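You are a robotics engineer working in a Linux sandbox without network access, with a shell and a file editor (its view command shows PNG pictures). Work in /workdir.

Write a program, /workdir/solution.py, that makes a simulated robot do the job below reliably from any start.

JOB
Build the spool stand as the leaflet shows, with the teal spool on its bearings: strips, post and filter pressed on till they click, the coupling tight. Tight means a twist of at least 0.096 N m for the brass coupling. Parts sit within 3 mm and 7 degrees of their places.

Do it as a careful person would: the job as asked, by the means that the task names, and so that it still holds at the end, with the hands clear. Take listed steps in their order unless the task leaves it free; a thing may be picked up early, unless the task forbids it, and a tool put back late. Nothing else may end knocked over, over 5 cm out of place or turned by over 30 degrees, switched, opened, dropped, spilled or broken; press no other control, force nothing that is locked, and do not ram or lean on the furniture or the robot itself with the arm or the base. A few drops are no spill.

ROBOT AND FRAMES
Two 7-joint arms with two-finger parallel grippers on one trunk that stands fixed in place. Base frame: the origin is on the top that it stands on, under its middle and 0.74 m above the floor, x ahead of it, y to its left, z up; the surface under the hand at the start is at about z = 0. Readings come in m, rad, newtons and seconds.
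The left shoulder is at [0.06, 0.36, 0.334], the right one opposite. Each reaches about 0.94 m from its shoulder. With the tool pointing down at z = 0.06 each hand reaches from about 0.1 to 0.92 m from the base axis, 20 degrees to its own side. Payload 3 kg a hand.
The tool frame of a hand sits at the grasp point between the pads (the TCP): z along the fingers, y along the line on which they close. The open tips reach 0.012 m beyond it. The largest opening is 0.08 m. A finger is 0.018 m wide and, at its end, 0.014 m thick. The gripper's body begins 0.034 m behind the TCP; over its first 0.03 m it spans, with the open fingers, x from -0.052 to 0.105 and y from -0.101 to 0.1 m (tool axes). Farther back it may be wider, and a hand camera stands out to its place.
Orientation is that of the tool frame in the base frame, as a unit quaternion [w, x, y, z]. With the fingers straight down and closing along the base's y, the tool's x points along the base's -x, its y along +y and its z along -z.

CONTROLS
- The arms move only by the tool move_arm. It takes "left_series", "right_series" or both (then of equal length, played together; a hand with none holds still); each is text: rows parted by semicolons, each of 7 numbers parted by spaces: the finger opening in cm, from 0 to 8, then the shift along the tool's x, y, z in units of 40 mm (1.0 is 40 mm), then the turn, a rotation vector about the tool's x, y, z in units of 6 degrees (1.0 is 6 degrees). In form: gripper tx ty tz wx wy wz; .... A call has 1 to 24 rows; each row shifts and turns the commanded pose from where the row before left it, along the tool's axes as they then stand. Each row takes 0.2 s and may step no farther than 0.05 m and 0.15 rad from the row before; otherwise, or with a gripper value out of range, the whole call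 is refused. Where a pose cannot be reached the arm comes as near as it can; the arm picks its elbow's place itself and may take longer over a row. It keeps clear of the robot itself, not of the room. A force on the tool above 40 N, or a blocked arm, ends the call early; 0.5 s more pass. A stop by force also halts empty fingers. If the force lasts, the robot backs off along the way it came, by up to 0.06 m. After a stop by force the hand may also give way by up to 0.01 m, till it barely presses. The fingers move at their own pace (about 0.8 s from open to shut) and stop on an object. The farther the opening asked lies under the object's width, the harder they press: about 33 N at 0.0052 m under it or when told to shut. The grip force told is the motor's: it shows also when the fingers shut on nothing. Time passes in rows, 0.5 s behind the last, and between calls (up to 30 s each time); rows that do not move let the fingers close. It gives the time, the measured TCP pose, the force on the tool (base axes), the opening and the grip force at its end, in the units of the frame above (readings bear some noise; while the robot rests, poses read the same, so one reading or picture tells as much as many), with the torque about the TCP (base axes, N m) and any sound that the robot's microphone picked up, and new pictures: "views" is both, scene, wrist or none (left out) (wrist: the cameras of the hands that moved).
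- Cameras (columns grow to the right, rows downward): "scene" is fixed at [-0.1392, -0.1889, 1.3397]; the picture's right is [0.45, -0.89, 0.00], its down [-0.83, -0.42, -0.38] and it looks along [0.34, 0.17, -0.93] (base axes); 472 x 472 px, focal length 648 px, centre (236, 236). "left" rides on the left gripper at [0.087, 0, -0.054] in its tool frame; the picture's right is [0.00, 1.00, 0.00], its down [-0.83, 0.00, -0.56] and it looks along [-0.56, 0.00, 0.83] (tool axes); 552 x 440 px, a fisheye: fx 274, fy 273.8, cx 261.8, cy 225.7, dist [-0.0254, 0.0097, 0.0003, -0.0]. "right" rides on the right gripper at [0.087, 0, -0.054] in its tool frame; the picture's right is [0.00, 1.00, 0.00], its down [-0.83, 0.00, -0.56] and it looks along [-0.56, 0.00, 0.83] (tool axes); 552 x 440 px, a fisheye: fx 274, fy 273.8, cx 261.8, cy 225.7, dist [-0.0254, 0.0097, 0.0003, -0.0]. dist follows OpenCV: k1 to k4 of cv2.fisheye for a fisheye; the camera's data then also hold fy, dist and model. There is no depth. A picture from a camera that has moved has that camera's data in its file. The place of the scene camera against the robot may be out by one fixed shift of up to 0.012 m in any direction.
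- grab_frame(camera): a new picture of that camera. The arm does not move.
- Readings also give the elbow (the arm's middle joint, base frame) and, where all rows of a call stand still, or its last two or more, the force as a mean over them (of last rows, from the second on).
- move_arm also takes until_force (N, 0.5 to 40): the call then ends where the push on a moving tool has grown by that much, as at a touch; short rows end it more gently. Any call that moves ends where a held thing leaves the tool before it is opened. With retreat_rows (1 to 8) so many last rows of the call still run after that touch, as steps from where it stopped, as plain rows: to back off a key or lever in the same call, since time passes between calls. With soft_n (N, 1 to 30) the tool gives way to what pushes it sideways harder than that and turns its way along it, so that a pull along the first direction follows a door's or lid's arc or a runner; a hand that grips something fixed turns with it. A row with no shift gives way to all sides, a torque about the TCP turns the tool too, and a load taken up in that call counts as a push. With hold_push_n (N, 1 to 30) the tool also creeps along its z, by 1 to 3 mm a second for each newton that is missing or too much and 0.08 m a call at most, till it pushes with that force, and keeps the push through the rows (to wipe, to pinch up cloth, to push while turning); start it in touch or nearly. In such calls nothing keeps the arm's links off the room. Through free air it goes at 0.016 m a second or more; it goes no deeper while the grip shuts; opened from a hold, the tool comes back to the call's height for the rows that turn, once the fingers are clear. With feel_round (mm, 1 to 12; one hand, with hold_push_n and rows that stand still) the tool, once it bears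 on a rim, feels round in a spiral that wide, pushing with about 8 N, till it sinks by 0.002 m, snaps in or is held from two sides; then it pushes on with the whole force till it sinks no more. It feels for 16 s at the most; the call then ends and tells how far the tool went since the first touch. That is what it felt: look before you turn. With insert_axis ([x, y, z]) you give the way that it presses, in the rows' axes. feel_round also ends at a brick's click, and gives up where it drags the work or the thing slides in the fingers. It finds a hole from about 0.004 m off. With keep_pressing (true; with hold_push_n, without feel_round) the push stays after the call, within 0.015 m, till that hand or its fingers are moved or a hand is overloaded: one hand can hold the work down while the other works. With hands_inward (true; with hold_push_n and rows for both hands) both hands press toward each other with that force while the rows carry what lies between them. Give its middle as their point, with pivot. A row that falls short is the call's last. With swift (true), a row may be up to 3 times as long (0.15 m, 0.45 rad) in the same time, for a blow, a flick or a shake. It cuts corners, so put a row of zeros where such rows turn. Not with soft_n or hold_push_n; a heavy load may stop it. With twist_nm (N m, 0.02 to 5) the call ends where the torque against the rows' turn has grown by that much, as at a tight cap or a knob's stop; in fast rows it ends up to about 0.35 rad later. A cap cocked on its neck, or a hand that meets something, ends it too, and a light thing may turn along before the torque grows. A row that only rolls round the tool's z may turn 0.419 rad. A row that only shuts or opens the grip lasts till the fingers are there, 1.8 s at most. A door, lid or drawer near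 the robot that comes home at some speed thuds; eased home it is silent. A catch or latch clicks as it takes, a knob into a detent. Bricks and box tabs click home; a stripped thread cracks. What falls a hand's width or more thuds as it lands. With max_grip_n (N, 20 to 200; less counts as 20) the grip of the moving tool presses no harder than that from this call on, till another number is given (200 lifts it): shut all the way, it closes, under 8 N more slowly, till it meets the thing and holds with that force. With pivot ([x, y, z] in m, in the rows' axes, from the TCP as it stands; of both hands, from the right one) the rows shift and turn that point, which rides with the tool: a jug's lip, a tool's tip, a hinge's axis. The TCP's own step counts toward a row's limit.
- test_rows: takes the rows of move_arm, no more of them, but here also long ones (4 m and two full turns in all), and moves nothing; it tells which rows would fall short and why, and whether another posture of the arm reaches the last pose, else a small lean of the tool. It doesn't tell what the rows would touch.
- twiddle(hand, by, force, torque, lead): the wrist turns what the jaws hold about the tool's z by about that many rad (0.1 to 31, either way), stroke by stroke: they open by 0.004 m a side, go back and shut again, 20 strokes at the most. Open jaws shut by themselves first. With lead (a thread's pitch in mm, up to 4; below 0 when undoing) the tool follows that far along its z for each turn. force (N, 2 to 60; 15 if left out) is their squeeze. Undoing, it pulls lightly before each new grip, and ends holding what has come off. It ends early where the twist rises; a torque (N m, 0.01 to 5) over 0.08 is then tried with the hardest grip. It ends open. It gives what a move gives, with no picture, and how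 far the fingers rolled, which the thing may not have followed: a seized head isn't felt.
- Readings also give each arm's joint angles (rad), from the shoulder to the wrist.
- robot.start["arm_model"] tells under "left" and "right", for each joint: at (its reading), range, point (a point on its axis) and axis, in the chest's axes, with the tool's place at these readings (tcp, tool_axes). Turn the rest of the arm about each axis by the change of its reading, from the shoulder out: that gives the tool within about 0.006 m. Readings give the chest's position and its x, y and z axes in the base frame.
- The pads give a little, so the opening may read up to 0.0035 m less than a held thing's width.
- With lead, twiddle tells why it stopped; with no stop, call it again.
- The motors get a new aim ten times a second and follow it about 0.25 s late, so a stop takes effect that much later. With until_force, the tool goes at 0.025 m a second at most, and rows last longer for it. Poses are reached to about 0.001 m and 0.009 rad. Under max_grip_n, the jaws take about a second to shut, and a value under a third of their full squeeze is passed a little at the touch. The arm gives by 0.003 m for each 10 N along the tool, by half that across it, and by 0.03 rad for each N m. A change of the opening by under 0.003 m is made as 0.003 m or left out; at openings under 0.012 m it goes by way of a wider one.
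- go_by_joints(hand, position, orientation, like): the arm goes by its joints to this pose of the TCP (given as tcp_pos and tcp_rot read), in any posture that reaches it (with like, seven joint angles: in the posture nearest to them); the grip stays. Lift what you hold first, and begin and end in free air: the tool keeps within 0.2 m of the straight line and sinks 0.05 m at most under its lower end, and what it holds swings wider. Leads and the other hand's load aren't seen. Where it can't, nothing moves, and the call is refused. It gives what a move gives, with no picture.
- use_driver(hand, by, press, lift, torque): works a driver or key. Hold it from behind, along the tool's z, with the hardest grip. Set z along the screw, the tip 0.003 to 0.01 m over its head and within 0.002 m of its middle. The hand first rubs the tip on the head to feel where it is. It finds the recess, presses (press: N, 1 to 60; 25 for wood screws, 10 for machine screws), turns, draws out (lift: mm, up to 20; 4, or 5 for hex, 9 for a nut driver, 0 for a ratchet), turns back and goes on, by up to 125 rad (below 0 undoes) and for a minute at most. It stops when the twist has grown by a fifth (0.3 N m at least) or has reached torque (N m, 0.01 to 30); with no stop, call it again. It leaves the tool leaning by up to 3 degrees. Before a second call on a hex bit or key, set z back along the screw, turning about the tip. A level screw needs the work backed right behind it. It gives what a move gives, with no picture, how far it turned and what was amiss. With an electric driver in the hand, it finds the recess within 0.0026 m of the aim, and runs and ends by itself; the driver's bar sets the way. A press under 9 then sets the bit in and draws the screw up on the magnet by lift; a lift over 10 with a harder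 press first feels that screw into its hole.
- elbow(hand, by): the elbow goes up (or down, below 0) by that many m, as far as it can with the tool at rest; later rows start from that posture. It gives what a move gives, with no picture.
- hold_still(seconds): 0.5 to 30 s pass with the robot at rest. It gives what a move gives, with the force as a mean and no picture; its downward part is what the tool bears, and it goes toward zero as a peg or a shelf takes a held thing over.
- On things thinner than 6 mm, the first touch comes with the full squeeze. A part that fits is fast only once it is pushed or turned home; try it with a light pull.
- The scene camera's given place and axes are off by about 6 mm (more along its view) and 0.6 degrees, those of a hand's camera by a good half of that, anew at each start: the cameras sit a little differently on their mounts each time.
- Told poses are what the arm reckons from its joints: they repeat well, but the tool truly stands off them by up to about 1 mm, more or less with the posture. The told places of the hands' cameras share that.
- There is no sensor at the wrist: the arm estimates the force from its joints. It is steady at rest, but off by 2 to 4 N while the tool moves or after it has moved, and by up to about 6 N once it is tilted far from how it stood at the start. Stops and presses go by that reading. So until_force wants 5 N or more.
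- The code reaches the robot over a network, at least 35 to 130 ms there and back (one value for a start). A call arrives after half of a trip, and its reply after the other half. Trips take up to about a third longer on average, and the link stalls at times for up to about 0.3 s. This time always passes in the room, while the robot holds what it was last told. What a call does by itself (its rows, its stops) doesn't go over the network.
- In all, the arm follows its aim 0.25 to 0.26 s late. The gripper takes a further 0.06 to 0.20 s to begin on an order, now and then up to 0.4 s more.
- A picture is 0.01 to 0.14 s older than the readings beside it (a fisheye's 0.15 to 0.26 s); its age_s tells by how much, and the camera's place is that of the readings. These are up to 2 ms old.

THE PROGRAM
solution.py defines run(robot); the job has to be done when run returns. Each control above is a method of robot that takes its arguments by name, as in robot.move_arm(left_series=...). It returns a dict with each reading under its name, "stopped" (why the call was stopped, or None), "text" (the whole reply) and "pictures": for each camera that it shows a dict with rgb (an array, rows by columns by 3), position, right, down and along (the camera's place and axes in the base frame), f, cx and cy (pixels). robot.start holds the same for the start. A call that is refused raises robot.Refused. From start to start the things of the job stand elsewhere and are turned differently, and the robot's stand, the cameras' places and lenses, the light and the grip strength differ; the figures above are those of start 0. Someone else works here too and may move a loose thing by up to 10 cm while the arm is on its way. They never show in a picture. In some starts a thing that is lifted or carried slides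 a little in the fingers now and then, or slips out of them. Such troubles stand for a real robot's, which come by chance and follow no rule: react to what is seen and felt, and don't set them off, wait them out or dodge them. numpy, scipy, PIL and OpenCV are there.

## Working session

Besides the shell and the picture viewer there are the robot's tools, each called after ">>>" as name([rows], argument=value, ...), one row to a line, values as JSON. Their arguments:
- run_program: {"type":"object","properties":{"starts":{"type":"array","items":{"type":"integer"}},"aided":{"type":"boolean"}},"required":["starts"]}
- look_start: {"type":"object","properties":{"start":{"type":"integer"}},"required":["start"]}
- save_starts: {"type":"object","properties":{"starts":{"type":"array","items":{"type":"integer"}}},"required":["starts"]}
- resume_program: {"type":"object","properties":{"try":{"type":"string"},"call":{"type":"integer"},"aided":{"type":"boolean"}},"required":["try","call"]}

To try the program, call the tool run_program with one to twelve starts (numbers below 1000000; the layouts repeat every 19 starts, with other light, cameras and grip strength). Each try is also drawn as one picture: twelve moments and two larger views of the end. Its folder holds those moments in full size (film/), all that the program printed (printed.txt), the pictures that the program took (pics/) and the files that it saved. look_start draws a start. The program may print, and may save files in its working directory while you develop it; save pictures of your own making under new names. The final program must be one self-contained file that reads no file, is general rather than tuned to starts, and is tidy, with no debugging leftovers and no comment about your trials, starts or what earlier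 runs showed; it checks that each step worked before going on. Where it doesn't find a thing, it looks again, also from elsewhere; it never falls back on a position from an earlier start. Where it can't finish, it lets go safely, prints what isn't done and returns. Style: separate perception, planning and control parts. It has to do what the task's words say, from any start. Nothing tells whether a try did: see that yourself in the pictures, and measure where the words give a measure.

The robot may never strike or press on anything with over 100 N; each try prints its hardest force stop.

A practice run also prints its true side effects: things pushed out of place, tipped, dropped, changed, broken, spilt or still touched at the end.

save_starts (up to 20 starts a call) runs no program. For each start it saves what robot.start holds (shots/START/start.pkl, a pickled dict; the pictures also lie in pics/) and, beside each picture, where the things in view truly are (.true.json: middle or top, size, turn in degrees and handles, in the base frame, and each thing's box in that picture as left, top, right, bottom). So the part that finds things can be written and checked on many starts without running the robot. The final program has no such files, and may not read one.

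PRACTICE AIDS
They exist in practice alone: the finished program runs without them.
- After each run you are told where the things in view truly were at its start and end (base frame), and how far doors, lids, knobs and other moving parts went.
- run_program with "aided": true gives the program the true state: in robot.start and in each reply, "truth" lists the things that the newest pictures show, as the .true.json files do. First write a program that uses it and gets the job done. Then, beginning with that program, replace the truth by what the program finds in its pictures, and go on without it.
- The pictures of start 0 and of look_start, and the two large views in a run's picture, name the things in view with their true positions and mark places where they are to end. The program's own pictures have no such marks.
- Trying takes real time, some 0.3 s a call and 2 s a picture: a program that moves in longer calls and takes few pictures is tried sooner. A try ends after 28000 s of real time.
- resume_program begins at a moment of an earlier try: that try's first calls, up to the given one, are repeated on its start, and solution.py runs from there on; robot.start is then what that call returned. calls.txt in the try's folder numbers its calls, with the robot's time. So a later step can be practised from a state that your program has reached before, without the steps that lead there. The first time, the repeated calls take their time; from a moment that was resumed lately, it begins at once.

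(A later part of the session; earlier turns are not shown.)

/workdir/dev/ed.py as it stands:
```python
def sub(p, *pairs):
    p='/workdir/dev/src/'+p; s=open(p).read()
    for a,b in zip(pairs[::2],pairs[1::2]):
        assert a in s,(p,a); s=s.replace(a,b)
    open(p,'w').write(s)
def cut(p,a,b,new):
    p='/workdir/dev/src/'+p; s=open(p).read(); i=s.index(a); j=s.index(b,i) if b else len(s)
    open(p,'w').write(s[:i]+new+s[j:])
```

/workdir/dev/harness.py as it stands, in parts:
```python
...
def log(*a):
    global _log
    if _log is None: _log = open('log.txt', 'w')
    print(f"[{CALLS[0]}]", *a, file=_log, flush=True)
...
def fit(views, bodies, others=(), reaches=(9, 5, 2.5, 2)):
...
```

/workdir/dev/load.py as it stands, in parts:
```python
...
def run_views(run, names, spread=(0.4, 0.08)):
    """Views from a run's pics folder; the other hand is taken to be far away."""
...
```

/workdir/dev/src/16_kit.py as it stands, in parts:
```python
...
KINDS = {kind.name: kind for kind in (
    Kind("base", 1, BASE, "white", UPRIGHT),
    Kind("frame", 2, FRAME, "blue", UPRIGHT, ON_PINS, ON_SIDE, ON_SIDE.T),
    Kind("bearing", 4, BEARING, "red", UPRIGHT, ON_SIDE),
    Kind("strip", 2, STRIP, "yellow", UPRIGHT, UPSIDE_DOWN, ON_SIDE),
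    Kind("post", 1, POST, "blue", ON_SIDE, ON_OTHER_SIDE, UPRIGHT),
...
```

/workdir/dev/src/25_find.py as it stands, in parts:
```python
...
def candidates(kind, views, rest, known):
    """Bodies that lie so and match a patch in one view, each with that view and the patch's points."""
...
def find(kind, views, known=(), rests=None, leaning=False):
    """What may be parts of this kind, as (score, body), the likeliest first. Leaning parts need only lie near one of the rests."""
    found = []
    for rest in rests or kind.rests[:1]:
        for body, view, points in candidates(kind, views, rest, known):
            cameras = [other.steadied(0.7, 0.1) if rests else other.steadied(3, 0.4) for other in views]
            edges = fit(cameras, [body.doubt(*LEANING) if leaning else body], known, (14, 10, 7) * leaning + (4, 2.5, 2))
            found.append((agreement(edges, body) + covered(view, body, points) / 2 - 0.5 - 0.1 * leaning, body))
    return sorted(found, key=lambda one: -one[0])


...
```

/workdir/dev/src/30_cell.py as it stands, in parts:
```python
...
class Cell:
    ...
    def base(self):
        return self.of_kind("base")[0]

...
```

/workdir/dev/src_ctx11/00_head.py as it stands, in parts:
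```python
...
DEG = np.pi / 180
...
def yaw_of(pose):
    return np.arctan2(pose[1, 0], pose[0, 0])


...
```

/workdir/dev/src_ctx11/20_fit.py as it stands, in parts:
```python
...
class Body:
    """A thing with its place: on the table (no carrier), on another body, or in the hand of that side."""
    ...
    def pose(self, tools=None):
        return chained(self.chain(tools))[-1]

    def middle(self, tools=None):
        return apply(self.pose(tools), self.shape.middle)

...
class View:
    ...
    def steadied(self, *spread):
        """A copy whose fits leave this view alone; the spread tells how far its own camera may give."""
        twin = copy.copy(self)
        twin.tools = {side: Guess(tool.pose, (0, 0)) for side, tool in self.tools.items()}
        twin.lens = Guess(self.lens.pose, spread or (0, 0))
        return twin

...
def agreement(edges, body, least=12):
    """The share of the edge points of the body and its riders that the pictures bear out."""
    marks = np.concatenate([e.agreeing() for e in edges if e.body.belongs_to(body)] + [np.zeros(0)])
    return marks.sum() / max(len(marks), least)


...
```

View /workdir/tmp/b.png

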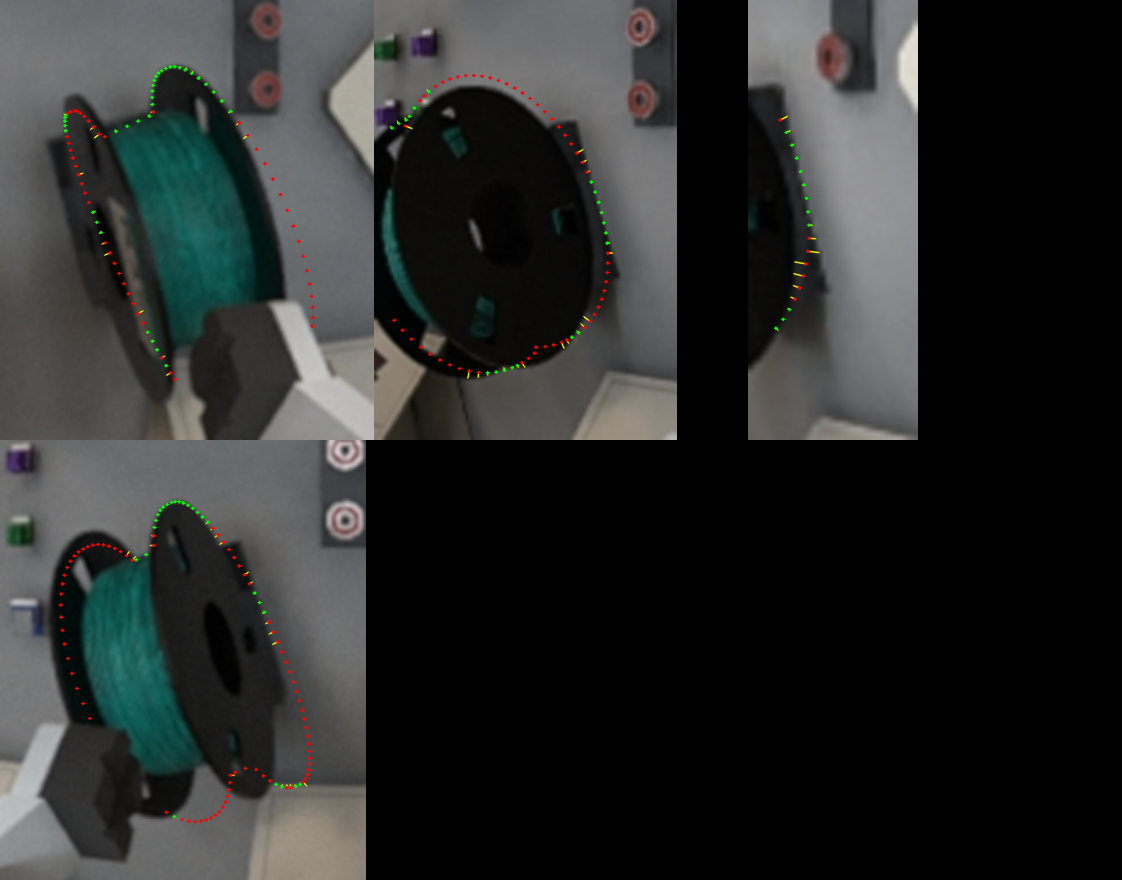

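```bash
cd /workdir; export OMP_NUM_THREADS=1 OPENBLAS_NUM_THREADS=1; cat > tmp/t1.py <<'E'
exec(open('dev/load.py').read())
import os
names=sorted(os.path.basename(f)[:-4] for f in glob.glob('runs/073_start23/pics/*.png'))[3:]
groups=[names[0:6],names[6:12],names[12:18],names[18:24]]+[names[k:k+6] for k in range(30,len(names),6)]
kind=KINDS['spool']
for g in groups:
    V=run_views('073_start23',g)[2:]
    out=[]
    for body,view,points in candidates(kind,V,kind.rests[0],()):
        p0=body.pose(); row=[f"({body.middle()[0]:.3f},{body.middle()[1]:.3f},{yaw_of(p0)/DEG%180:.0f})"]
        for R in ((4,2.5,2),(16,10,7,4,2.5,2),(28,20,14,10,7,4,2.5,2)):
            b=Body(kind.shape,p0,(10,10,.5,.1,.1,20))
            e=fit([v.steadied(3,.4) for v in V],[b],(),R); row.append(f"{agreement(e,b):.2f}")
        out.append(' '.join(row))
    print(g[0],' | '.join(out))
E
python3 tmp/t1.py
```

```text
002_left (0.428,-0.252,24) 0.31 0.84 0.84 | (0.428,-0.252,24) 0.32 0.84 0.84 | (0.435,-0.275,7) 0.30 0.84 0.84 | (0.435,-0.275,7) 0.30 0.84 0.84
026_left (0.429,-0.251,25) 0.31 0.37 0.81 | (0.429,-0.251,25) 0.31 0.37 0.81 | (0.422,-0.286,56) 0.17 0.18 0.29 | (0.422,-0.286,56) 0.18 0.18 0.30
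050_left (0.424,-0.285,57) 0.15 0.16 0.22 | (0.424,-0.284,56) 0.15 0.16 0.22 | (0.429,-0.252,25) 0.28 0.86 0.86 | (0.429,-0.252,25) 0.29 0.86 0.86
074_left (0.429,-0.263,16) 0.86 0.84 0.84 | (0.429,-0.263,16) 0.86 0.84 0.84 | (0.429,-0.252,24) 0.36 0.41 0.84 | (0.429,-0.252,24) 0.36 0.40 0.84
140_left (0.428,-0.252,25) 0.34 0.51 0.84 | (0.428,-0.252,25) 0.34 0.52 0.84 | (0.436,-0.274,6) 0.30 0.84 0.84 | (0.436,-0.274,6) 0.30 0.84 0.84
165_left (0.424,-0.285,57) 0.13 0.15 0.28 | (0.424,-0.285,57) 0.13 0.15 0.29 | (0.428,-0.251,25) 0.30 0.86 0.86 | (0.428,-0.251,25) 0.30 0.86 0.86
187_left (0.428,-0.250,25) 0.29 0.87 0.85 | (0.428,-0.250,25) 0.29 0.87 0.85 | (0.436,-0.273,6) 0.28 0.88 0.88 | (0.436,-0.273,6) 0.28 0.88 0.88
209_left (0.427,-0.275,7) 0.32 0.82 0.82 | (0.427,-0.275,7) 0.32 0.82 0.82 | (0.428,-0.251,25) 0.32 0.36 0.82 | (0.428,-0.251,25) 0.32 0.35 0.82
```

```bash
cd /workdir; export OMP_NUM_THREADS=1 OPENBLAS_NUM_THREADS=1; cat > tmp/e.py <<'E'
exec(open('dev/ed.py').read())
sub('25_find.py', '''    found = []
    for rest in rests or kind.rests[:1]:''', '''    found, coarse = [], (28, 20, 14, 10, 7) if kind.name == "spool" else (14, 10, 7) * leaning
    for rest in rests or kind.rests[:1]:''', "known, (14, 10, 7) * leaning + (4, 2.5, 2))", "known, coarse + (4, 2.5, 2))")
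E
python3 tmp/e.py; grep -n ">>\|TROUBLE" runs/073_start28/log.txt | cut -c1-150 | awk 'NR<22'; grep -B8 -A1 "TROUBLE" runs/073_start28/log.txt | cut -c1-250
```

```text
1:[0] >> take_stock
38:[46] >> place_base
40:[46] >> pick_up strip right tilt-15 c0.1
60:[63] >> lay strip 
72:[74] >> slide base right tilt-12 c0.1 
91:[92] >> nudge coupling
98:[98] TROUBLE the left arm ended 55 mm short: None @ reach:2080<go:2193<travel:2199<nudge:2390
99:[98] >> back_off
101:[98] >> review
102:[98] >> look_at 
115:[115] >> look_at 
123:[127] >> do_step ('frame', 1)
125:[127] >> pick_up frame left tilt-10 c0.1
143:[144] >> hand_over frame tilt-15 [ 3. 15.  4.]
165:[167] >> bring ('frame', 1) right tilt-15 c0.4
195:[198] >> do_step ('frame', -1)
197:[198] >> pick_up frame left tilt0 c0.1
222:[222] >> lay frame 
233:[232] >> pick_up frame left tilt-20 c0.1
250:[248] >> hand_over frame tilt0 [ 0. 13.  4.]
272:[271] >> bring ('frame', -1) right tilt0 c0.1
[92]    err base[-0.1 -1.1  0.2]
[92] >> nudge coupling
[93]   t=156.3 move l [496.1 293.1 545. ] F [ 1.2 -0.3 -1.1] w5.0 g0 {'max_grip_n': 200}  
[94]   t=157.7 move r [380.3 162.2 189.8] F [-0.5 -0.2 -0.7] w15.4 g0   
[95]   t=159.9 go_b r [ 457.  -118.4  215. ] F [ 1.6 -0.3  0.6] w15.4 g0  miss0.16 
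[96]   t=161.7 go_b l [391.7 337.4 339.2] F [ 1.4 -0.4 -0.4] w5.0 g0   
[97]   t=163.7 go_b l [176.8 361.1 189.5] F [ 0.8 -0.8 -2.1] w5.0 g0   
[98]   t=164.7 move l [176.9 361.1 149.4] F [ 0.8 -0.3 -2.7] w5.0 g0    left hand out of reach, approached as far as the arm can: row 2 (row 2: the arm would meet the robot's body; short by 0.008 m and 0.0 rad)
[98] TROUBLE the left arm ended 55 mm short: None @ reach:2080<go:2193<travel:2199<nudge:2390
[98] >> back_off
--
[931]    fit po 0.86 n227 [-0.  -0.  -0.3 -0.5 -0.9 -0.2]
[931] >> do_step ('coupling',)
[931] CHECKPOINT 0931
[931] >> nudge coupling
[932]   t=1147.8 move l [373.7 158.5 123.6] F [-0.8 -0.7 -1.5] w5.3 g0 {'max_grip_n': 200}  
[933]   t=1149.1 move l [372.6 158.3 189.6] F [-0.3 -1.2 -1.6] w5.3 g0   
[934]   t=1151.1 go_b l [177.  361.1 189.9] F [ 2.8  0.1 -3.3] w5.3 g0   
[935]   t=1152.0 move l [176.8 361.3 147.7] F [ 0.6 -0.1 -1.3] w5.3 g0    left hand out of reach, approached as far as the arm can: row 2 (row 2: the arm would meet the robot's body; short by 0.006 m and 0.0 rad)
[935] TROUBLE the left arm ended 54 mm short: None @ reach:2080<go:2193<travel:2199<nudge:2390
[935] >> back_off
--
[1379]   t=1984.3 move r [293.5 247.4  17.8] F [0.8 0.4 0.7] w40.9 g0 {'until_force': 10}  
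[1380]   t=1985.5 move r [293.5 247.4  17.7] F [0.7 0.4 0.7] w29.4 g30 {'max_grip_n': 200}  
[1381]   t=1986.9 move r [293.7 247.1  34.2] F [ 1.7 -1.  -0.9] w29.4 g29   
[1382]   t=1987.8 move r [293.4 246.3  81.8] F [ 1.5 -1.5  0. ] w29.4 g29   
[1384]    fit fi 0.23 n40 [ 0.  0. -0. -0.  0. -0.]
[1384]    fit fi 0.23 n40 [ 0.1  0.   0.  -0.2  0.8  0.1]
[1384]    fit fi 0.23 n40 [ 0.   0.  -0.  -0.1 -0.6  0. ]
[1384]    fit fi 0.23 n40 [ 0.1  0.  -0.  -0.   0.  -0. ]
[1384] TROUBLE the filter is not where it should be @ sight:2217<pick_up:2343
[1384] >> back_off
```

```bash
cd /workdir; export OMP_NUM_THREADS=1 OPENBLAS_NUM_THREADS=1; grep -A16 ">> nudge" runs/073_start28/log.txt | tail -17 | cut -c1-200; sed -n '/^\[137[0-9]\]/p' runs/073_start28/log.txt | grep -v "go_b" | cut -c1-160;  grep -n ">>\|TROUBLE\|LOSE\|enter" runs/073_start28/log.txt | tail -22 | cut -c1-150; cat dev/fits.py; RUN=073_start28 S=400 N=3 python3 dev/fits.py 1378 1384
```

```text
[1173] >> nudge coupling
[1174]   t=1584.6 move l [287.7 121.2  85. ] F [ 1.8  1.8 -1.5] w5.3 g0 {'max_grip_n': 200}  
[1175]   t=1586.0 move l [287.8 121.2 190.2] F [ 3.7 -0.9 -2.8] w5.3 g0   
[1176]   t=1587.5 go_b l [190.3 349.  189.8] F [ 1.2 -0.2 -2.6] w5.3 g0   
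[1177]   t=1588.9 move l [190.3 349.   96.6] F [ 0.8  0.2 -0.7] w5.3 g0   
[1178]   t=1589.8 move l [190.4 348.9  51.2] F [ 1.4  0.  -3.7] w5.3 g0   
[1179]   t=1592.1 move l [189.5 348.6  32. ] F [ 2.2  0.1 -1.6] w5.3 g0 {'until_force': 6}  stopped in row 9 (left hand): the force on the tool changed by as much as was asked; the commanded pose now 
[1180]   t=1596.9 move l [246.3 293.1  21.1] F [-3.3  5.7  9.5] w5.3 g0 {'hold_push_n': 7, 'insert_axis': [-0.8660254037844385, -0.0, 0.5000000000000002]}  
[1181]   t=1598.3 move l [247.2 291.8  35.7] F [ 1.1 -0.9 -4.7] w5.3 g0   
[1182]   t=1599.4 move l [247.2 291.8  88. ] F [ 0.6 -0.1 -4.3] w5.3 g0   
[1182] LOSE coupling [0.243 0.297 0.009]
[1182] >> review
[1182] >> look_at 
[1183]   t=1601.1 go_b l [267.1 282.9 179. ] F [ 0.9 -0.2 -3.8] w5.3 g0   
[1184]   t=1602.6 go_b l [261.9 296.7 249.2] F [ 1.   1.8 -2.6] w5.3 g0   
[1185]   t=1603.3 move l [262.  296.7 249.2] F [ 1.1  1.8 -2.6] w5.3 g0   
[1188]   t=1607.5 go_b l [294.2 295.9 222.2] F [ 0.8  0.6 -2.6] w5.3 g0   
[1372]   t=1978.2 move r [293.4 248.6  82.1] F [ 1.2 -1.6  1.3] w40.9 g0   
[1373]   t=1979.0 move r [293.6 248.2  82.2] F [ 1.4 -1.5  1.1] w40.9 g0   
[1375]    fit fi 1.00 n58 [ 0.5 -1.   0.1 -0.  -0.  -0.5]
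[1375]    err filter[ 0.5 -0.9 -0.1]
[1375]    fit fi 1.00 n58 [ 0.   0.   0.1 -0.  -0.  -0. ]
[1375]    fit
[1376]   t=1981.2 move r [294.3 247.5  41.8] F [ 0.3 -1.5 -0.7] w40.9 g0   
[1378]    fit fi 1.00 n58 [-0.2  0.1  0.2 -0.  -0.   0.3]
[1378]    err filter[ 0.4 -0.7  0.1]
[1379]   t=1984.3 move r [293.5 247.4  17.8] F [0.8 0.4 0.7] w40.9 g0 {'until_force': 10}  
1249:[1247] >> pick_up coupling right tilt-10 c0.5
1268:[1263] >> hand_over coupling tilt0.0 [ 0.  0. 18.]
1291:[1287] >> bring ('coupling',) left tilt0.0 c1.5
1366:[1364] >> do_step ('filter',)
1368:[1364] >> pick_up filter right tilt20 c0.8
1393:[1384] TROUBLE the filter is not where it should be @ sight:2217<pick_up:2343
1394:[1384] >> back_off
1396:[1384] >> review
1397:[1384] >> look_at 
1413:[1404] >> look_at 
1424:[1419] >> do_step ('filter',)
1426:[1419] >> put_back filter
1427:[1419] >> lay filter 
1441:[1432] >> pick_up filter right tilt20 c0.6
1460:[1448] >> lay filter 
1473:[1460] >> pick_up filter right tilt-10 c0.1
1491:[1475] >> hand_over filter tilt0.0 [ 0.  0. 24.]
1511:[1496] >> bring ('filter',) left tilt0.0 c0.2
1539:[1525] >> do_step ('spool',)
1541:[1525] >> pick_up spool right tilt20 c0.0
1562:[1541] >> bring ('spool',) right tilt20 c0.2
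1598:[1569] >> back_off
# fits.py call call ... : montage of the newest run's fit overlays -> tmp/a.png
import sys,glob,cv2,os
sys.path.insert(0,'/workdir/dev')
from vis import *
d=os.environ.get('RUN') and glob.glob('/workdir/runs/'+os.environ['RUN']+'*')[0] or sorted(glob.glob('/workdir/runs/*'))[-1]
S=int(os.environ.get('S',460))
ims=[]
for a in sys.argv[1:]:
    lo,hi=(a.split('-')*2)[:2]
    for f in sorted(glob.glob(d+'/fits/*.png')):
        if int(lo)<=int(os.path.basename(f)[:4])<=int(hi):
            im=cv2.imread(f)[...,::-1]; k=S/max(im.shape[:2]); im=cv2.resize(im,None,fx=k,fy=k,interpolation=cv2.INTER_AREA)
            im=gain(im,99.5) if im.max()<200 else im
            im=np.ascontiguousarray(im); cv2.putText(im,os.path.basename(f)[:6],(3,14),0,0.5,(255,255,255),1); ims.append(im)
wr('a.png',grid(ims,min(len(ims),int(os.environ.get('N',3)))))
```

View /workdir/tmp/a.png

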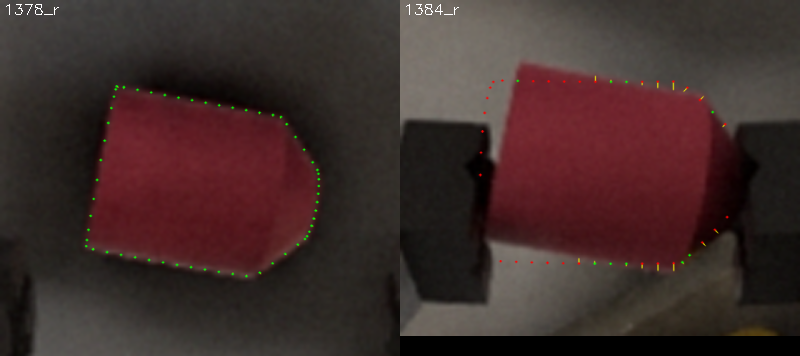

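```bash
cd /workdir; grep -n ">>\|TROUBLE\|LOSE\|enter" runs/073_start20/log.txt | sed -n '38,200p' | cut -c1-130 | grep -v look_at | head -60
```

```text
455:[456] >> pick_up bearing left tilt-12 c0.2
478:[478] >> hand_over bearing tilt-30 [  0.   5. -11.]
500:[501] >> bring ('bearing', -1, -1) right tilt-30 c0.4
536:[541] >> do_step ('strip', 1)
538:[541] >> pick_up strip left tilt0 c0.0
563:[563] >> hand_over strip tilt-30.5 [48. 21.  4.]
586:[587] >> bring ('strip', 1) right tilt-30.5 c1.8
638:[639] >> do_step ('strip', -1)
640:[639] >> slide strip left tilt0 c0.0 
665:[661] >> pick_up strip left tilt0 c0.0
683:[676] >> hand_over strip tilt30.5 [48. 21.  4.]
705:[699] >> bring ('strip', -1) right tilt30.5 c1.7
764:[762] TROUBLE the strip does not go onto its pin @ press_far_end:2741<fit_strip:2713<do_step:2852
765:[762] >> back_off
771:[766] >> review
801:[803] >> do_step ('strip', -1)
804:[803] >> bring ('strip', -1) right tilt30.5 c1.5
861:[864] TROUBLE the strip does not go onto its pin @ press_far_end:2741<fit_strip:2713<do_step:2852
862:[864] >> back_off
868:[868] >> review
887:[890] >> do_step ('strip', -1)
890:[890] >> bring ('strip', -1) right tilt30.5 c9.2
950:[951] TROUBLE the strip does not go onto its pin @ press_far_end:2741<fit_strip:2713<do_step:2852
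951:[951] >> back_off
957:[955] >> review
973:[974] >> put_back strip
974:[974] >> hand_over strip tilt0 [-30.   0.  13.]
996:[998] >> lay strip 
1011:[1012] >> place_base
1013:[1012] >> do_step ('strip', -1)
1015:[1012] >> pick_up strip left tilt0 c0.3
1033:[1027] >> hand_over strip tilt-30.5 [-48.  21.   4.]
1057:[1052] >> bring ('strip', -1) right tilt-30.5 c1.8
1107:[1105] >> do_step ('post',)
1109:[1105] >> pick_up post left tilt0 c0.3
1132:[1125] >> hand_over post tilt0 [ 0.  0. 64.]
1158:[1152] >> bring ('post',) right tilt0 c0.1
1186:[1181] >> do_step ('coupling',)
1188:[1181] >> pick_up coupling right tilt20 c0.4
1214:[1198] >> lay coupling 
1227:[1210] >> pick_up coupling left tilt-20 c0.0
1244:[1222] TROUBLE the coupling is not where it should be @ sight:2217<come_down:2327<pick_up:2338
1245:[1222] >> back_off
1249:[1224] >> review
1258:[1237] LOSE coupling [0.379 0.154 0.009]
1269:[1251] enter coupling mid [0.461 0.108 0.009] up [0. 1. 0.] 
1283:[1267] >> do_step ('coupling',)
1285:[1267] >> pick_up coupling left tilt20 c0.1
1304:[1283] >> lay coupling 
1314:[1292] >> pick_up coupling left tilt-20 c0.1
1336:[1308] >> hand_over coupling tilt0.0 [ 0.  0. 18.]
1358:[1331] >> bring ('coupling',) right tilt0.0 c1.9
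1433:[1408] >> do_step ('filter',)
1435:[1408] >> pick_up filter left tilt20 c0.1
1458:[1428] >> lay filter 
1468:[1437] >> pick_up filter left tilt-20 c0.1
1487:[1453] >> hand_over filter tilt0.0 [ 0.  0. 24.]
1508:[1475] >> bring ('filter',) right tilt0.0 c0.1
1535:[1503] >> do_step ('spool',)
1537:[1503] >> pick_up spool left tilt0 c0.1
```

```bash
cd /workdir; n=$(grep -n TROUBLE runs/073_start22/log.txt | head -1 | cut -d: -f1); sed -n "$((n-62)),$((n))p" runs/073_start22/log.txt | cut -c1-250 | sed 's/the commanded pose.*//; s/{.max_grip_n.: \([0-9]*\)}/G\1/'
```

```text
[687]   t=813.8 go_b l [219.2 -82.5 176.4] F [ 0.3  1.  -1.1] w40.5 g0  miss0.10 
[688]   t=814.7 go_b l [ 227.9 -103.9  150.8] F [ 0.4  1.2 -1.9] w40.5 g0  miss0.11 
[689]   t=815.5 move l [ 227.9 -104.   150.7] F [ 0.5  1.2 -2. ] w40.5 g0   
[692]    fit ba 0.87 n221 [ 0.5  1.4  0.1  0.  -0.   1.3] fr 0.90 n137 [ 0.2 -0.   0.1 -0.1  2.9 -0.1] fr 0.75 n268 [ 0.1  0.1 -0.1 -0.1 -2.2 -0.1] be 0.00 n0  be 0.00 n0  be 0.00 n0  be 0.00 n0  st 0.70 n113 [ 0.2  0.1  0.2  1.1 -0.5 -0.8] l[0.1 0.8
[692]    fit st 0.96 n97 [ 3.9 -0.2  3.4  0.7  6.  -0.2]
[692]    fit st 0.97 n98 [ 4.2 -0.1  4.2  0.5  7.2 -0.2]
[692]    fit ba 0.87 n222 [ 0.6  1.4  0.1  0.  -0.   1.3] fr 0.90 n137 [ 0.2 -0.   0.1 -0.1  2.9 -0.1] fr 0.75 n269 [ 0.1  0.1 -0.  -0.1 -2.2 -0.1] be 0.00 n0  be 0.00 n0  be 0.00 n0  be 0.00 n0  st 0.96 n99 [ 4.3 -0.2  4.1  0.6  7.1 -0.2] l[0.1 0.6 
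[692]    err base[0.6 0.7 0.2] frame[0.3 0.4 0.4] frame[ 0.7 -0.1  0.3] bearing[0.3 0.5 1. ] bearing[ 0.4 -0.2  1.2] bearing[0.6 1.1 1.1] bearing[0.4 3.5 0.9] strip[ 0.5  0.9 -1.6]
[693]   t=818.7 move r [396.8 -58.   88.3] F [ 0.9 -0.8 -0.8] w8.1 g41   
[696]    fit ba 0.90 n192 [-0.3 -0.1 -0.1 -0.   0.   0.1] fr 0.90 n122 [ 0.1 -0.   0.1 -0.   2.8 -0.1] fr 0.85 n250 [-0.   0.1  0.  -0.1 -2.4  0. ] be 0.00 n0  be 0.00 n0  be 0.00 n0  be 0.00 n0  st 0.96 n113 [ 0.  -0.1 -0.1  0.5  0.1 -0.3] l[-0.2  0
[696]    err base[0.3 0.6 0.1] frame[-0.   0.3  0.4] frame[ 0.5 -0.3  0.3] bearing[0.  0.3 1.1] bearing[ 0.2 -0.3  1.1] bearing[0.4 1.  1. ] bearing[0.2 3.1 1. ] strip[ 1.   0.1 -1.6]
[697]   t=821.2 move r [397.1 -55.2  68. ] F [ 0.8 -2.6 -0.9] w8.1 g41   
[698]   t=822.5 go_b l [267.8 -27.1  85.7] F [ 1.4 -2.9 -2.5] w40.5 g0   
[699]   t=823.3 move l [277.2 -28.2  75.5] F [ 1.7 -1.1 -1.8] w40.5 g0   
[702]    fit ba 0.74 n147 [ 0.3  0.5 -0.1  0.  -0.   0.1] fr 0.88 n163 [ 0.  -0.   0.1 -0.   2.5 -0. ] fr 0.67 n224 [ 0.1 -0.1 -0.1 -0.  -2.7 -0. ] be 0.00 n0  be 0.00 n0  be 0.00 n0  be 0.00 n0  st 0.68 n143 [-0.3  0.2 -0.2 -0.7 -0.7  0.1] l[ 0.2  0
[702]    fit st 0.73 n137 [-1.3 -0.  -1.7 -1.1 -3.   0.8]
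[702]    fit st 0.69 n143 [-1.5  0.  -1.3 -0.9 -2.7  0.4]
[702]    fit ba 0.74 n147 [ 0.2  0.5 -0.1  0.  -0.   0.1] fr 0.89 n163 [ 0.  -0.   0.1 -0.   2.5 -0. ] fr 0.68 n224 [ 0.1 -0.1 -0.1 -0.  -2.7 -0. ] be 0.00 n0  be 0.00 n0  be 0.00 n0  be 0.00 n0  st 0.67 n143 [-0.3  0.2 -0.2 -0.7 -0.7  0.1] l[ 0.2  0
[702]    err base[0.5 1.1 0.1] frame[0.1 0.6 0.4] frame[0.9 0.2 0. ] bearing[0.1 0.4 1.1] bearing[0.3 0.2 1.1] bearing[0.9 1.5 0.7] bearing[0.7 3.5 0.7] strip[ 0.1  0.2 -1.7]
[703]   t=826.1 move r [398.5 -51.6  69. ] F [ 0.6 -2.8 -1.9] w8.1 g41   
[704]   t=826.8 move r [398.1 -49.7  69.1] F [ 0.2 -2.6 -1.6] w8.1 g41   
[705]   t=827.6 move r [398.7 -48.6  69. ] F [ 0.4 -2.9 -1.6] w8.1 g41   
[706]   t=828.4 move r [398.7 -48.7  69.8] F [ 0.1 -2.6 -1.8] w8.1 g40   
[707]   t=829.1 move r [398.1 -46.8  69.6] F [-0.2 -3.  -1.6] w8.1 g41   
[708]   t=829.9 move l [288.2 -30.4  64.6] F [ 1.5  0.7 -2.1] w40.5 g0   
[709]   t=832.0 move l [308.4 -31.2  42.2] F [ 2.  -1.3 -0.6] w40.5 g0 {'until_force': 8}  
[710]   t=837.8 move l [308.3 -30.9  42.2] F [ 2.7  1.2 -0.4] w32.4 g19 G20  
[711]   t=839.0 move l [307.9 -31.9  42. ] F [ 1.6 -1.  -1.5] w41.4 g0 G200  
[712]   t=840.3 move r [398.1 -54.8  69.5] F [-0.4  0.1 -0.7] w8.1 g41   
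[713]   t=841.3 move l [278.6 -30.3  75.4] F [ 1.8  0.7 -2.3] w41.4 g0   
[716]    fit ba 0.74 n142 [ 2.1  3.   0.3  0.   0.  -3. ] fr 0.92 n168 [ 0.1  0.   0.2 -0.   2.5 -0.1] fr 0.66 n217 [ 0.  -0.  -0.1  0.   0.2  0. ] be 0.00 n0  be 0.00 n0  be 0.00 n0  be 0.00 n0  st 0.60 n115 [ 0.  -0.1  0.1 -0.4  0.3  0.6] l[0.3 0.4
[716]    fit st 0.61 n115 [-0.1  0.   0.4 -0.7  0.4  0.7]
[716]    fit st 0.62 n115 [-0.1 -0.   0.3 -0.3  0.4  0.3]
[716]    fit ba 0.74 n142 [ 2.1  3.   0.3  0.   0.  -3. ] fr 0.92 n168 [ 0.1 -0.   0.2 -0.   2.5 -0.1] fr 0.67 n217 [ 0.  -0.  -0.1  0.   0.2  0. ] be 0.00 n0  be 0.00 n0  be 0.00 n0  be 0.00 n0  st 0.60 n115 [ 0.  -0.1  0.1 -0.4  0.3  0.6] l[0.3 0.4
[716]    err base[0.3 0.8 0.3] frame[-0.4  0.6  0.8] frame[ 1.   0.1 -0.2] bearing[-0.4  0.1  1.4] bearing[-0.2 -0.4  1.5] bearing[1.  1.5 0.5] bearing[0.8 3.5 0.6] strip[ 0.9 -0.2 -2.1]
[717]   t=844.1 move r [398.6 -51.5  69.3] F [ 1.1 -3.  -1.1] w8.1 g41   
[718]   t=844.9 move r [399.  -50.6  70.3] F [ 0.8 -2.6 -1.2] w8.1 g41   
[719]   t=845.7 move r [397.8 -50.3  69.1] F [ 1.2 -2.2 -0.7] w8.1 g40   
[720]   t=846.5 move r [398.6 -48.8  69.3] F [ 1.1 -2.1 -0.1] w8.1 g41   
[721]   t=847.2 move r [399.1 -48.1  69.4] F [ 1.  -2.5  0. ] w8.1 g41   
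[722]   t=848.0 move l [288.6 -31.8  64.1] F [ 1.1 -0.7 -1.1] w41.4 g0   
[723]   t=850.1 move l [308.  -32.9  41.9] F [ 2.1 -1.4 -2.2] w41.4 g0 {'until_force': 8}  
[724]   t=855.9 move l [308.1 -32.7  42.6] F [3.1 1.2 0.2] w32.4 g19 G20  
[725]   t=857.0 move l [308.8 -33.3  41.8] F [ 2.4 -0.8  0.1] w41.4 g0 G200  
[726]   t=858.5 move r [398.4 -55.8  69.9] F [1.  0.9 0.1] w8.1 g41   
[727]   t=859.5 move l [278.2 -31.3  76.2] F [ 2.2  0.6 -2.8] w41.4 g0   
[730]    fit ba 0.76 n147 [ 1.9  2.8 -0.  -0.   0.  -3. ] fr 0.90 n165 [ 0.1 -0.   0.1 -0.   2.6 -0.1] fr 0.69 n222 [ 0.1 -0.1 -0.1  0.   0.1  0. ] be 0.00 n0  be 0.00 n0  be 0.00 n0  be 0.00 n0  st 0.45 n143 [-0.2 -0.   0.2  0.1 -0.  -0. ] l[0.2 0.4
[730]    fit st 0.52 n122 [-1.2 -0.2  0.1  0.2 -0.3  0.1]
[730]    fit st 0.57 n143 [-1.7 -0.2 -0.8  1.1 -1.8 -0.3]
[730]    fit ba 0.77 n147 [ 1.8  2.9 -0.  -0.   0.  -3.1] fr 0.95 n165 [ 0.1 -0.1  0.1 -0.   2.5 -0.1] fr 0.68 n223 [ 0.1 -0.  -0.1  0.   0.1  0. ] be 0.00 n0  be 0.00 n0  be 0.00 n0  be 0.00 n0  st 0.49 n144 [-1.2 -0.2  0.9  0.7 -0.4 -0.2] l[0.1 0.5
[730]    err base[-0.2  0.4  0.3] frame[0.  0.4 0.7] frame[ 0.7 -0.1 -0.3] bearing[-0.  -0.5  1.4] bearing[ 0.2 -1.2  1.4] bearing[0.8 1.5 0.4] bearing[0.5 2.9 0.5] strip[-0.2 -0.6 -3.2]
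[731]   t=862.5 move r [399.8 -52.1  70. ] F [ 1.2 -2.7 -1.1] w8.1 g41   
[732]   t=863.2 move r [399.7 -52.   70.1] F [ 1.  -2.8 -1.1] w8.1 g41   
[733]   t=864.0 move r [399.5 -50.2  69.6] F [ 1.1 -2.7 -1.1] w8.1 g41   
[734]   t=864.8 move r [399.9 -49.3  70.9] F [ 0.8 -2.6 -1.2] w8.1 g42   
[735]   t=865.5 move r [400.5 -49.   70.1] F [ 0.4 -3.1 -1. ] w8.1 g41   
[736]   t=866.3 move l [288.2 -33.8  64.6] F [ 0.7 -0.3 -0.6] w41.4 g0   
[737]   t=868.5 move l [308.3 -34.5  41.8] F [ 3.1 -0.4 -0.8] w41.4 g0 {'until_force': 8}  
[738]   t=874.2 move l [308.3 -34.3  41.6] F [2.8 1.6 0.9] w32.4 g20 G20  
[739]   t=875.4 move l [308.  -34.9  41.5] F [ 2.8 -1.3 -0.3] w40.5 g0 G200  
[740]   t=876.7 move r [400.  -55.9  69.8] F [ 1.3 -1.8 -0.8] w8.1 g41   
[741]   t=877.7 move l [277.9 -33.1  76.5] F [ 1.8 -1.4 -2.7] w40.5 g0   
[741] TROUBLE the strip does not go onto its pin @ press_far_end:2741<fit_strip:2713<do_step:2852
```

```bash
cd /workdir; RUN=073_start22 S=500 N=3 python3 dev/fits.py 696 702 730
```

```text
(no output)
```

View /workdir/tmp/a.png

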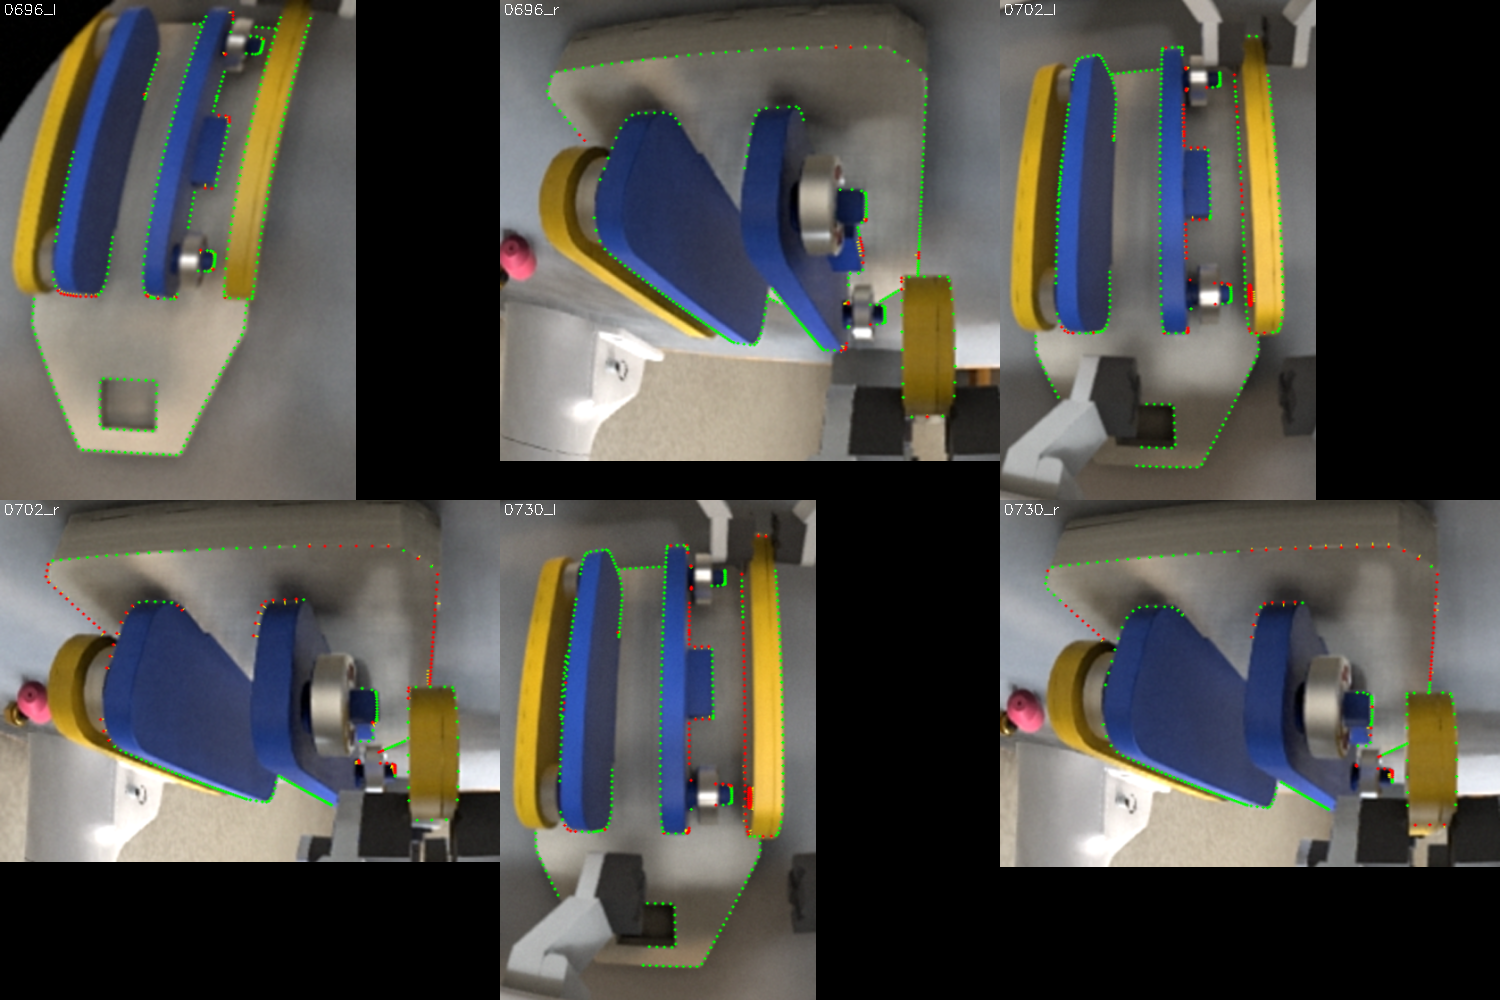

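```bash
cd /workdir; cat > dev/strips.sh <<'E'
#!/bin/bash
# strips.sh RUN FROM TO : strip fits and errors
awk -v a=$2 -v b=$3 '{n=substr($1,2)+0; if(n>=a&&n<=b) print}' /workdir/runs/$1*/log.txt | grep -E "st [01]\.|strip|G20|n': 20\}" | sed -E 's/fit ba ([01.0-9]+) n[0-9]+ .* (st [01])/ba \1 \2/; s/err base.*(strip\[)/err \1/; s/\{.*//' | cut -c1-150
E
chmod +x dev/strips.sh; dev/strips.sh 073_start22 640 700;  dev/strips.sh 073_start22 741 900 | head -50; echo; dev/strips.sh 073_start20 661 762
```

```text
[642]    fit st 0.99 n106 [ 0.3 -0.1 -0.8 -0.   0.   0.3]
[642]    err strip[-0.1 -0.2 -0.6]
[642] >> pick_up strip left tilt0 c0.0
[648]    fit st 0.96 n106 [-0.1 -0.2 -0.2  0.   0.  -0.2]
[648]    err strip[-0.2 -0.5 -0.8]
[648]    fit st 0.96 n106 [ 0.  -0.1 -0.1  0.  -0.  -0. ]
[651]    fit st 0.98 n106 [ 0.1  0.2  0.1 -0.   0.  -0.1]
[651]    err strip[-0.1 -0.3 -0.7]
[657]    fit st 1.00 n56 [-0.5  0.2 -0.   0.3  0.3  0.1]
[657]    err strip[ 0.1 -0.8 -0. ]
[657] >> hand_over strip tilt-30.5 [48. 21.  4.]
[667]    fit st 1.00 n142 [ 0.6  0.1 -1.3 -0.2 -0.3 -0.1] l[ 0.2 -0.7 -0.7]
[667]    err strip[-0.1 -0.4 -0.2]
[671]    fit st 0.99 n144 [ 0.2 -0.  -0.   0.1  0.2 -0. ] l[-0.  -0.5 -0.8]
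[671]    err strip[-0.3 -0.2 -0.4]
[679]    fit st 0.94 n141 [ 0.5 -0.1 -0.7  0.   0.1  0.1] l[ 0.3 -0.  -0.1]
[679]    err strip[-0.3 -0.6 -0.2]
[679] >> bring ('strip', -1) right tilt-30.5 c0.7
[692]    ba 0.87 st 0.70 n113 [ 0.2  0.1  0.2  1.1 -0.5 -0.8] l[0.1 0.8 0.1]
[692]    fit st 0.96 n97 [ 3.9 -0.2  3.4  0.7  6.  -0.2]
[692]    fit st 0.97 n98 [ 4.2 -0.1  4.2  0.5  7.2 -0.2]
[692]    ba 0.87 st 0.96 n99 [ 4.3 -0.2  4.1  0.6  7.1 -0.2] l[0.1 0.6 0. ]
[692]    err strip[ 0.5  0.9 -1.6]
[696]    ba 0.90 st 0.96 n113 [ 0.  -0.1 -0.1  0.5  0.1 -0.3] l[-0.2  0.3  0.1]
[696]    err strip[ 1.   0.1 -1.6]
[741] TROUBLE the strip does not go onto its pin @ press_far_end:2741<fit_strip:2713<do_step:2852
[778] >> do_step ('strip', -1)
[778] >> bring ('strip', -1) right tilt-30.5 c0.8
[794]    ba 0.96 st 0.30 n104 [-0.1 -0.   0.   0.1  0.  -0.2] l[ 0.2  0.2 -0.7]
[794]    fit st 0.93 n153 [-2.2 -0.3 -4.1  1.5 -5.7 -0.3]
[794]    fit st 0.93 n152 [-2.3 -0.1 -3.6  1.9 -5.7 -0.6]
[794]    ba 0.97 st 0.92 n152 [-2.2 -0.1 -4.   1.8 -5.6 -0.5] l[ 0.2 -0.2 -0.8]
[794]    err strip[-0.  -0.5 -0.5]
[798]    ba 0.86 st 0.99 n162 [-0.  -0.2 -0.2 -1.1 -0.3  0.3] l[-0.1  0.1  0.1]
[798]    err strip[ 0.3  0.3 -0.1]
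[804]    ba 0.83 st 0.66 n163 [-0.  -0.1  0.2 -0.1  0.3  0.1] l[0.  0.2 0.2]
[804]    fit st 0.66 n163 [-0.1 -0.1  0.2 -0.1  0.3  0.1]
[804]    fit st 0.66 n163 [-0.2 -0.   0.3 -0.   0.3 -0. ]
[804]    ba 0.83 st 0.66 n163 [-0.  -0.1  0.2 -0.1  0.3  0.1] l[0.  0.2 0.2]
[804]    err strip[ 0.1 -0.2 -0. ]
[812]   t=976.9 move l [307.9 -36.4  42.7] F [ 2.2 -2.6 -1. ] w27.0 g18 

[661]    fit st 1.00 n106 [-0.6 -1.4 -0.8  0.   0.   3.5]
[661]    err strip[-0.3  0.1 -0.2]
[661] >> pick_up strip left tilt0 c0.0
[667]    fit st 0.97 n106 [ 0.5 -0.2 -0.3 -0.   0.   0.1]
[667]    err strip[ 0.2 -0.1 -0.4]
[667]    fit st 0.97 n106 [ 0.   0.  -0.1  0.  -0.  -0. ]
[670]    fit st 0.99 n106 [ 0.   0.2 -0.1 -0.   0.  -0.2]
[670]    err strip[ 0.2  0.1 -0.5]
[676]    fit st 1.00 n81 [-0.4  0.2  0.3  0.2  0.3 -0.4]
[676]    err strip[-0.2  0.3 -0.1]
[676] >> hand_over strip tilt30.5 [48. 21.  4.]
[687]    fit st 0.96 n160 [-0.  -0.1 -0.2  0.3 -0.2  0.1] l[-0.9 -0.6 -2.2]
[687]    err strip[-1.  -0.1 -2.4]
[691]    fit st 0.98 n167 [-0.  -0.   0.  -0.1  0.   0.1] l[-1.8 -0.6 -1.9]
[691]    err strip[-2.1 -0.  -2.1]
[699]    fit st 0.97 n174 [-0.5 -0.  -1.   0.1 -0.3  0.1] l[-1.3  0.  -0.7]
[699]    err strip[-2.1 -0.  -1.3]
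[699] >> bring ('strip', -1) right tilt30.5 c1.7
[713]    ba 0.90 st 0.93 n166 [ 0.7 -0.1 -1.2 -0.   0.7 -0.2] l[-1.4 -0.7 -0.8]
[713]    err strip[-2.6  0.4 -1.2]
[717]    ba 0.86 st 0.94 n173 [-0.1 -0.1 -0.2  0.  -0.4 -0. ] l[-0.9 -0.8 -0.4]
[717]    err strip[-2.5  0.8 -1. ]
[723]    ba 0.83 st 0.95 n172 [ 0.2  0.  -0.6 -0.1 -0.3 -0.2] l[-1.  -1.1 -0.6]
[723]    err strip[-2.8  0.6 -1.1]
[731]   t=872.1 move l [329.8  55.3  42.6] F [-0.4 -1.9  1.2] w32.5 g18 
[737]    ba 0.77 st 0.94 n173 [ 0.5  0.3 -0.9 -0.   2.   0.8] l[-1.2 -0.8 -0.6]
[737]    err strip[-2.4  1.1 -0.4]
[745]   t=889.7 move l [330.9  56.8  42.3] F [-0.3 -1.2  1. ] w32.5 g18 
[751]    ba 0.79 st 0.96 n172 [ 0.6  0.  -1.1 -0.   1.6 -0.3] l[-1.6 -1.1 -1. ]
[751]    err strip[-3.4  0.5 -1.5]
[759]   t=907.2 move l [331.8  58.1  43. ] F [ 1.3 -1.1  0.4] w32.5 g18 
[762] TROUBLE the strip does not go onto its pin @ press_far_end:2741<fit_strip:2713<do_step:2852
```

```bash
cd /workdir; grep "err base" runs/073_start20/log.txt | awk '{n=substr($1,2)+0; if(n>=587&&n<=1105) print}' | sed -E 's/bearing\[[^]]*\] //g' | cut -c1-140; dev/strips.sh 073_start20 563 640 | grep -v err | head -12; RUN=073_start20 S=500 N=3 python3 dev/fits.py 691 723 751
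```

```text
[602]    err base[ 0.2 -1.2 -1. ] frame[ 1.1 -1.8 -1. ] frame[ 0.6 -1.4 -0.7] strip[-0.  -0.8 -0.8]
[606]    err base[ 0.  -1.5 -0.7] frame[ 0.9 -2.1 -0.5] frame[ 0.5 -1.6 -0.4] strip[ 0.5 -1.5 -0.1]
[612]    err base[ 0.2 -1.4 -0.8] frame[ 1.  -2.1 -0.5] frame[ 0.5 -1.5 -0.5] strip[ 1.  -1.5 -1. ]
[625]    err base[ 0.4 -1.9 -0.8] frame[ 0.8 -2.  -0.4] frame[-0.1 -1.4 -0.5] bearing[-0.3 -2.8  0.2]
[713]    err base[-1.  -0.8 -1.1] frame[-1.3 -0.8 -1.1] frame[-1.  -0.2 -1. ] strip[-2.6  0.4 -1.2]
[717]    err base[-0.8 -0.6 -0.9] frame[-1.1 -0.8 -1. ] frame[-0.7 -0.1 -0.8] strip[-2.5  0.8 -1. ]
[723]    err base[-0.9 -1.  -0.7] frame[-1.1 -1.  -0.4] frame[-0.9 -0.4 -0.5] strip[-2.8  0.6 -1.1]
[737]    err base[-1.  -1.  -0.7] frame[-1.  -1.6 -0.4] frame[-1.1 -0.6 -1.1] strip[-2.4  1.1 -0.4]
[751]    err base[-0.5 -1.3 -1. ] frame[-1.2 -1.4 -0.7] frame[-1.2 -1.  -1.5] strip[-3.4  0.5 -1.5]
[815]    err base[-1.3 -0.3 -0.8] frame[-0.8 -0.3 -0.7] frame[-1.  -0.5 -0.6] strip[-3.6  0.3  0.1]
[819]    err base[-1.2 -0.7 -0.9] frame[-0.7 -0.8 -0.8] frame[-1.  -1.  -0.7] strip[-3.5  0.9 -0.3]
[825]    err base[-1.3 -0.5 -0.6] frame[-0.7 -0.5 -0.3] frame[-1.1 -0.6 -0.3] strip[-3.7  1.1 -0.5]
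[839]    err base[-0.2 -0.5 -0.4] frame[-0.5 -0.8 -0.1] frame[-1.3 -0.6 -0.2] strip[-3.4  0.7 -0.1]
[853]    err base[-1.1 -1.1 -0.7] frame[-1.2 -0.8 -0.4] frame[-1.6 -0.5 -0.5] strip[-4.2  1.  -0.9]
[902]    err base[-0.8 -0.6 -0.6] frame[-0.7 -0.9 -0.4] frame[-1.3 -0.2 -0.9] strip[-3.4  0.2  2.8]
[906]    err base[-0.7 -0.9 -0.7] frame[-0.7 -1.3 -0.7] frame[-1.2 -0.5 -1.1] strip[-2.4  0.6 -0.8]
[912]    err base[-0.8 -1.1 -0.7] frame[-0.8 -1.4 -0.4] frame[-1.4 -0.6 -1.1] strip[-2.2  0.2 -0.6]
[926]    err base[-0.4 -0.6 -0.6] frame[-1.3 -1.3 -0.3] frame[-1.  -0.3 -0.4] strip[-2.8  0.6 -0.8]
[940]    err base[-0.7 -1.3 -0.9] frame[-1.2 -1.5 -0.5] frame[-1.1 -0.1 -1.5] strip[-3.4  1.  -1.3]
[1069]    err base[ 0.9 -1.  -0.7] frame[ 0.5 -1.5 -0.5] frame[ 0.7 -1.2 -0.7] strip[ 0.7 -0.7 -0.8]
[1073]    err base[ 0.8 -1.  -0.4] frame[ 0.5 -1.4 -0.1] frame[ 0.6 -1.1 -0.3] strip[ 1.  -0.8 -0.5]
[1078]    err base[ 1.  -1.  -0.5] frame[ 0.7 -1.6 -0.2] frame[ 0.7 -1.2 -0.5] strip[ 0.6 -1.2 -1.3]
[1091]    err base[ 0.8 -0.8 -0.6] frame[ 0.5 -1.4 -0.5] frame[ 1.3 -1.2 -0.4] bearing[ 0.1 -3.1  0.3]
[563]    fit st 1.00 n80 [-0.   0.   0.4  0.1 -0.   0. ]
[563] >> hand_over strip tilt-30.5 [48. 21.  4.]
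[575]    fit st 0.78 n159 [ 1.1 -0.2 -0.9 -0.3  0.2  0.4] l[-0.1 -1.1 -1. ]
[579]    fit st 0.77 n162 [ 0.1 -0.  -0.2 -0.3 -0.1 -0. ] l[-0.1 -1.8 -1. ]
[587]    fit st 0.99 n139 [ 0.1  0.3  0.1 -0.1  0.2  0.1] l[-0.5 -1.7 -1.1]
[587] >> bring ('strip', 1) right tilt-30.5 c1.8
[602]    ba 0.86 st 0.98 n167 [ 0.4  0.  -0.6 -0.5 -0.2  0.1] l[ 0.2 -1.3 -1. ]
[606]    ba 0.84 st 0.90 n174 [ 0.1  0.   0.2  0.1  0.3 -0.1] l[ 0.1 -1.6 -0.5]
[612]    ba 0.79 st 0.68 n158 [-0.1 -0.  -0.2  0.7 -0.1 -0.4] l[ 0.2 -1.6 -1. ]
[612]    fit st 0.69 n157 [-0.1 -0.  -0.2  0.7 -0.1 -0.4]
[612]    fit st 0.68 n158 [-0.2 -0.  -0.2  0.8 -0.2 -0.4]
[612]    ba 0.79 st 0.68 n158 [-0.1 -0.  -0.2  0.7 -0.1 -0.4] l[ 0.2 -1.6 -1. ]
```

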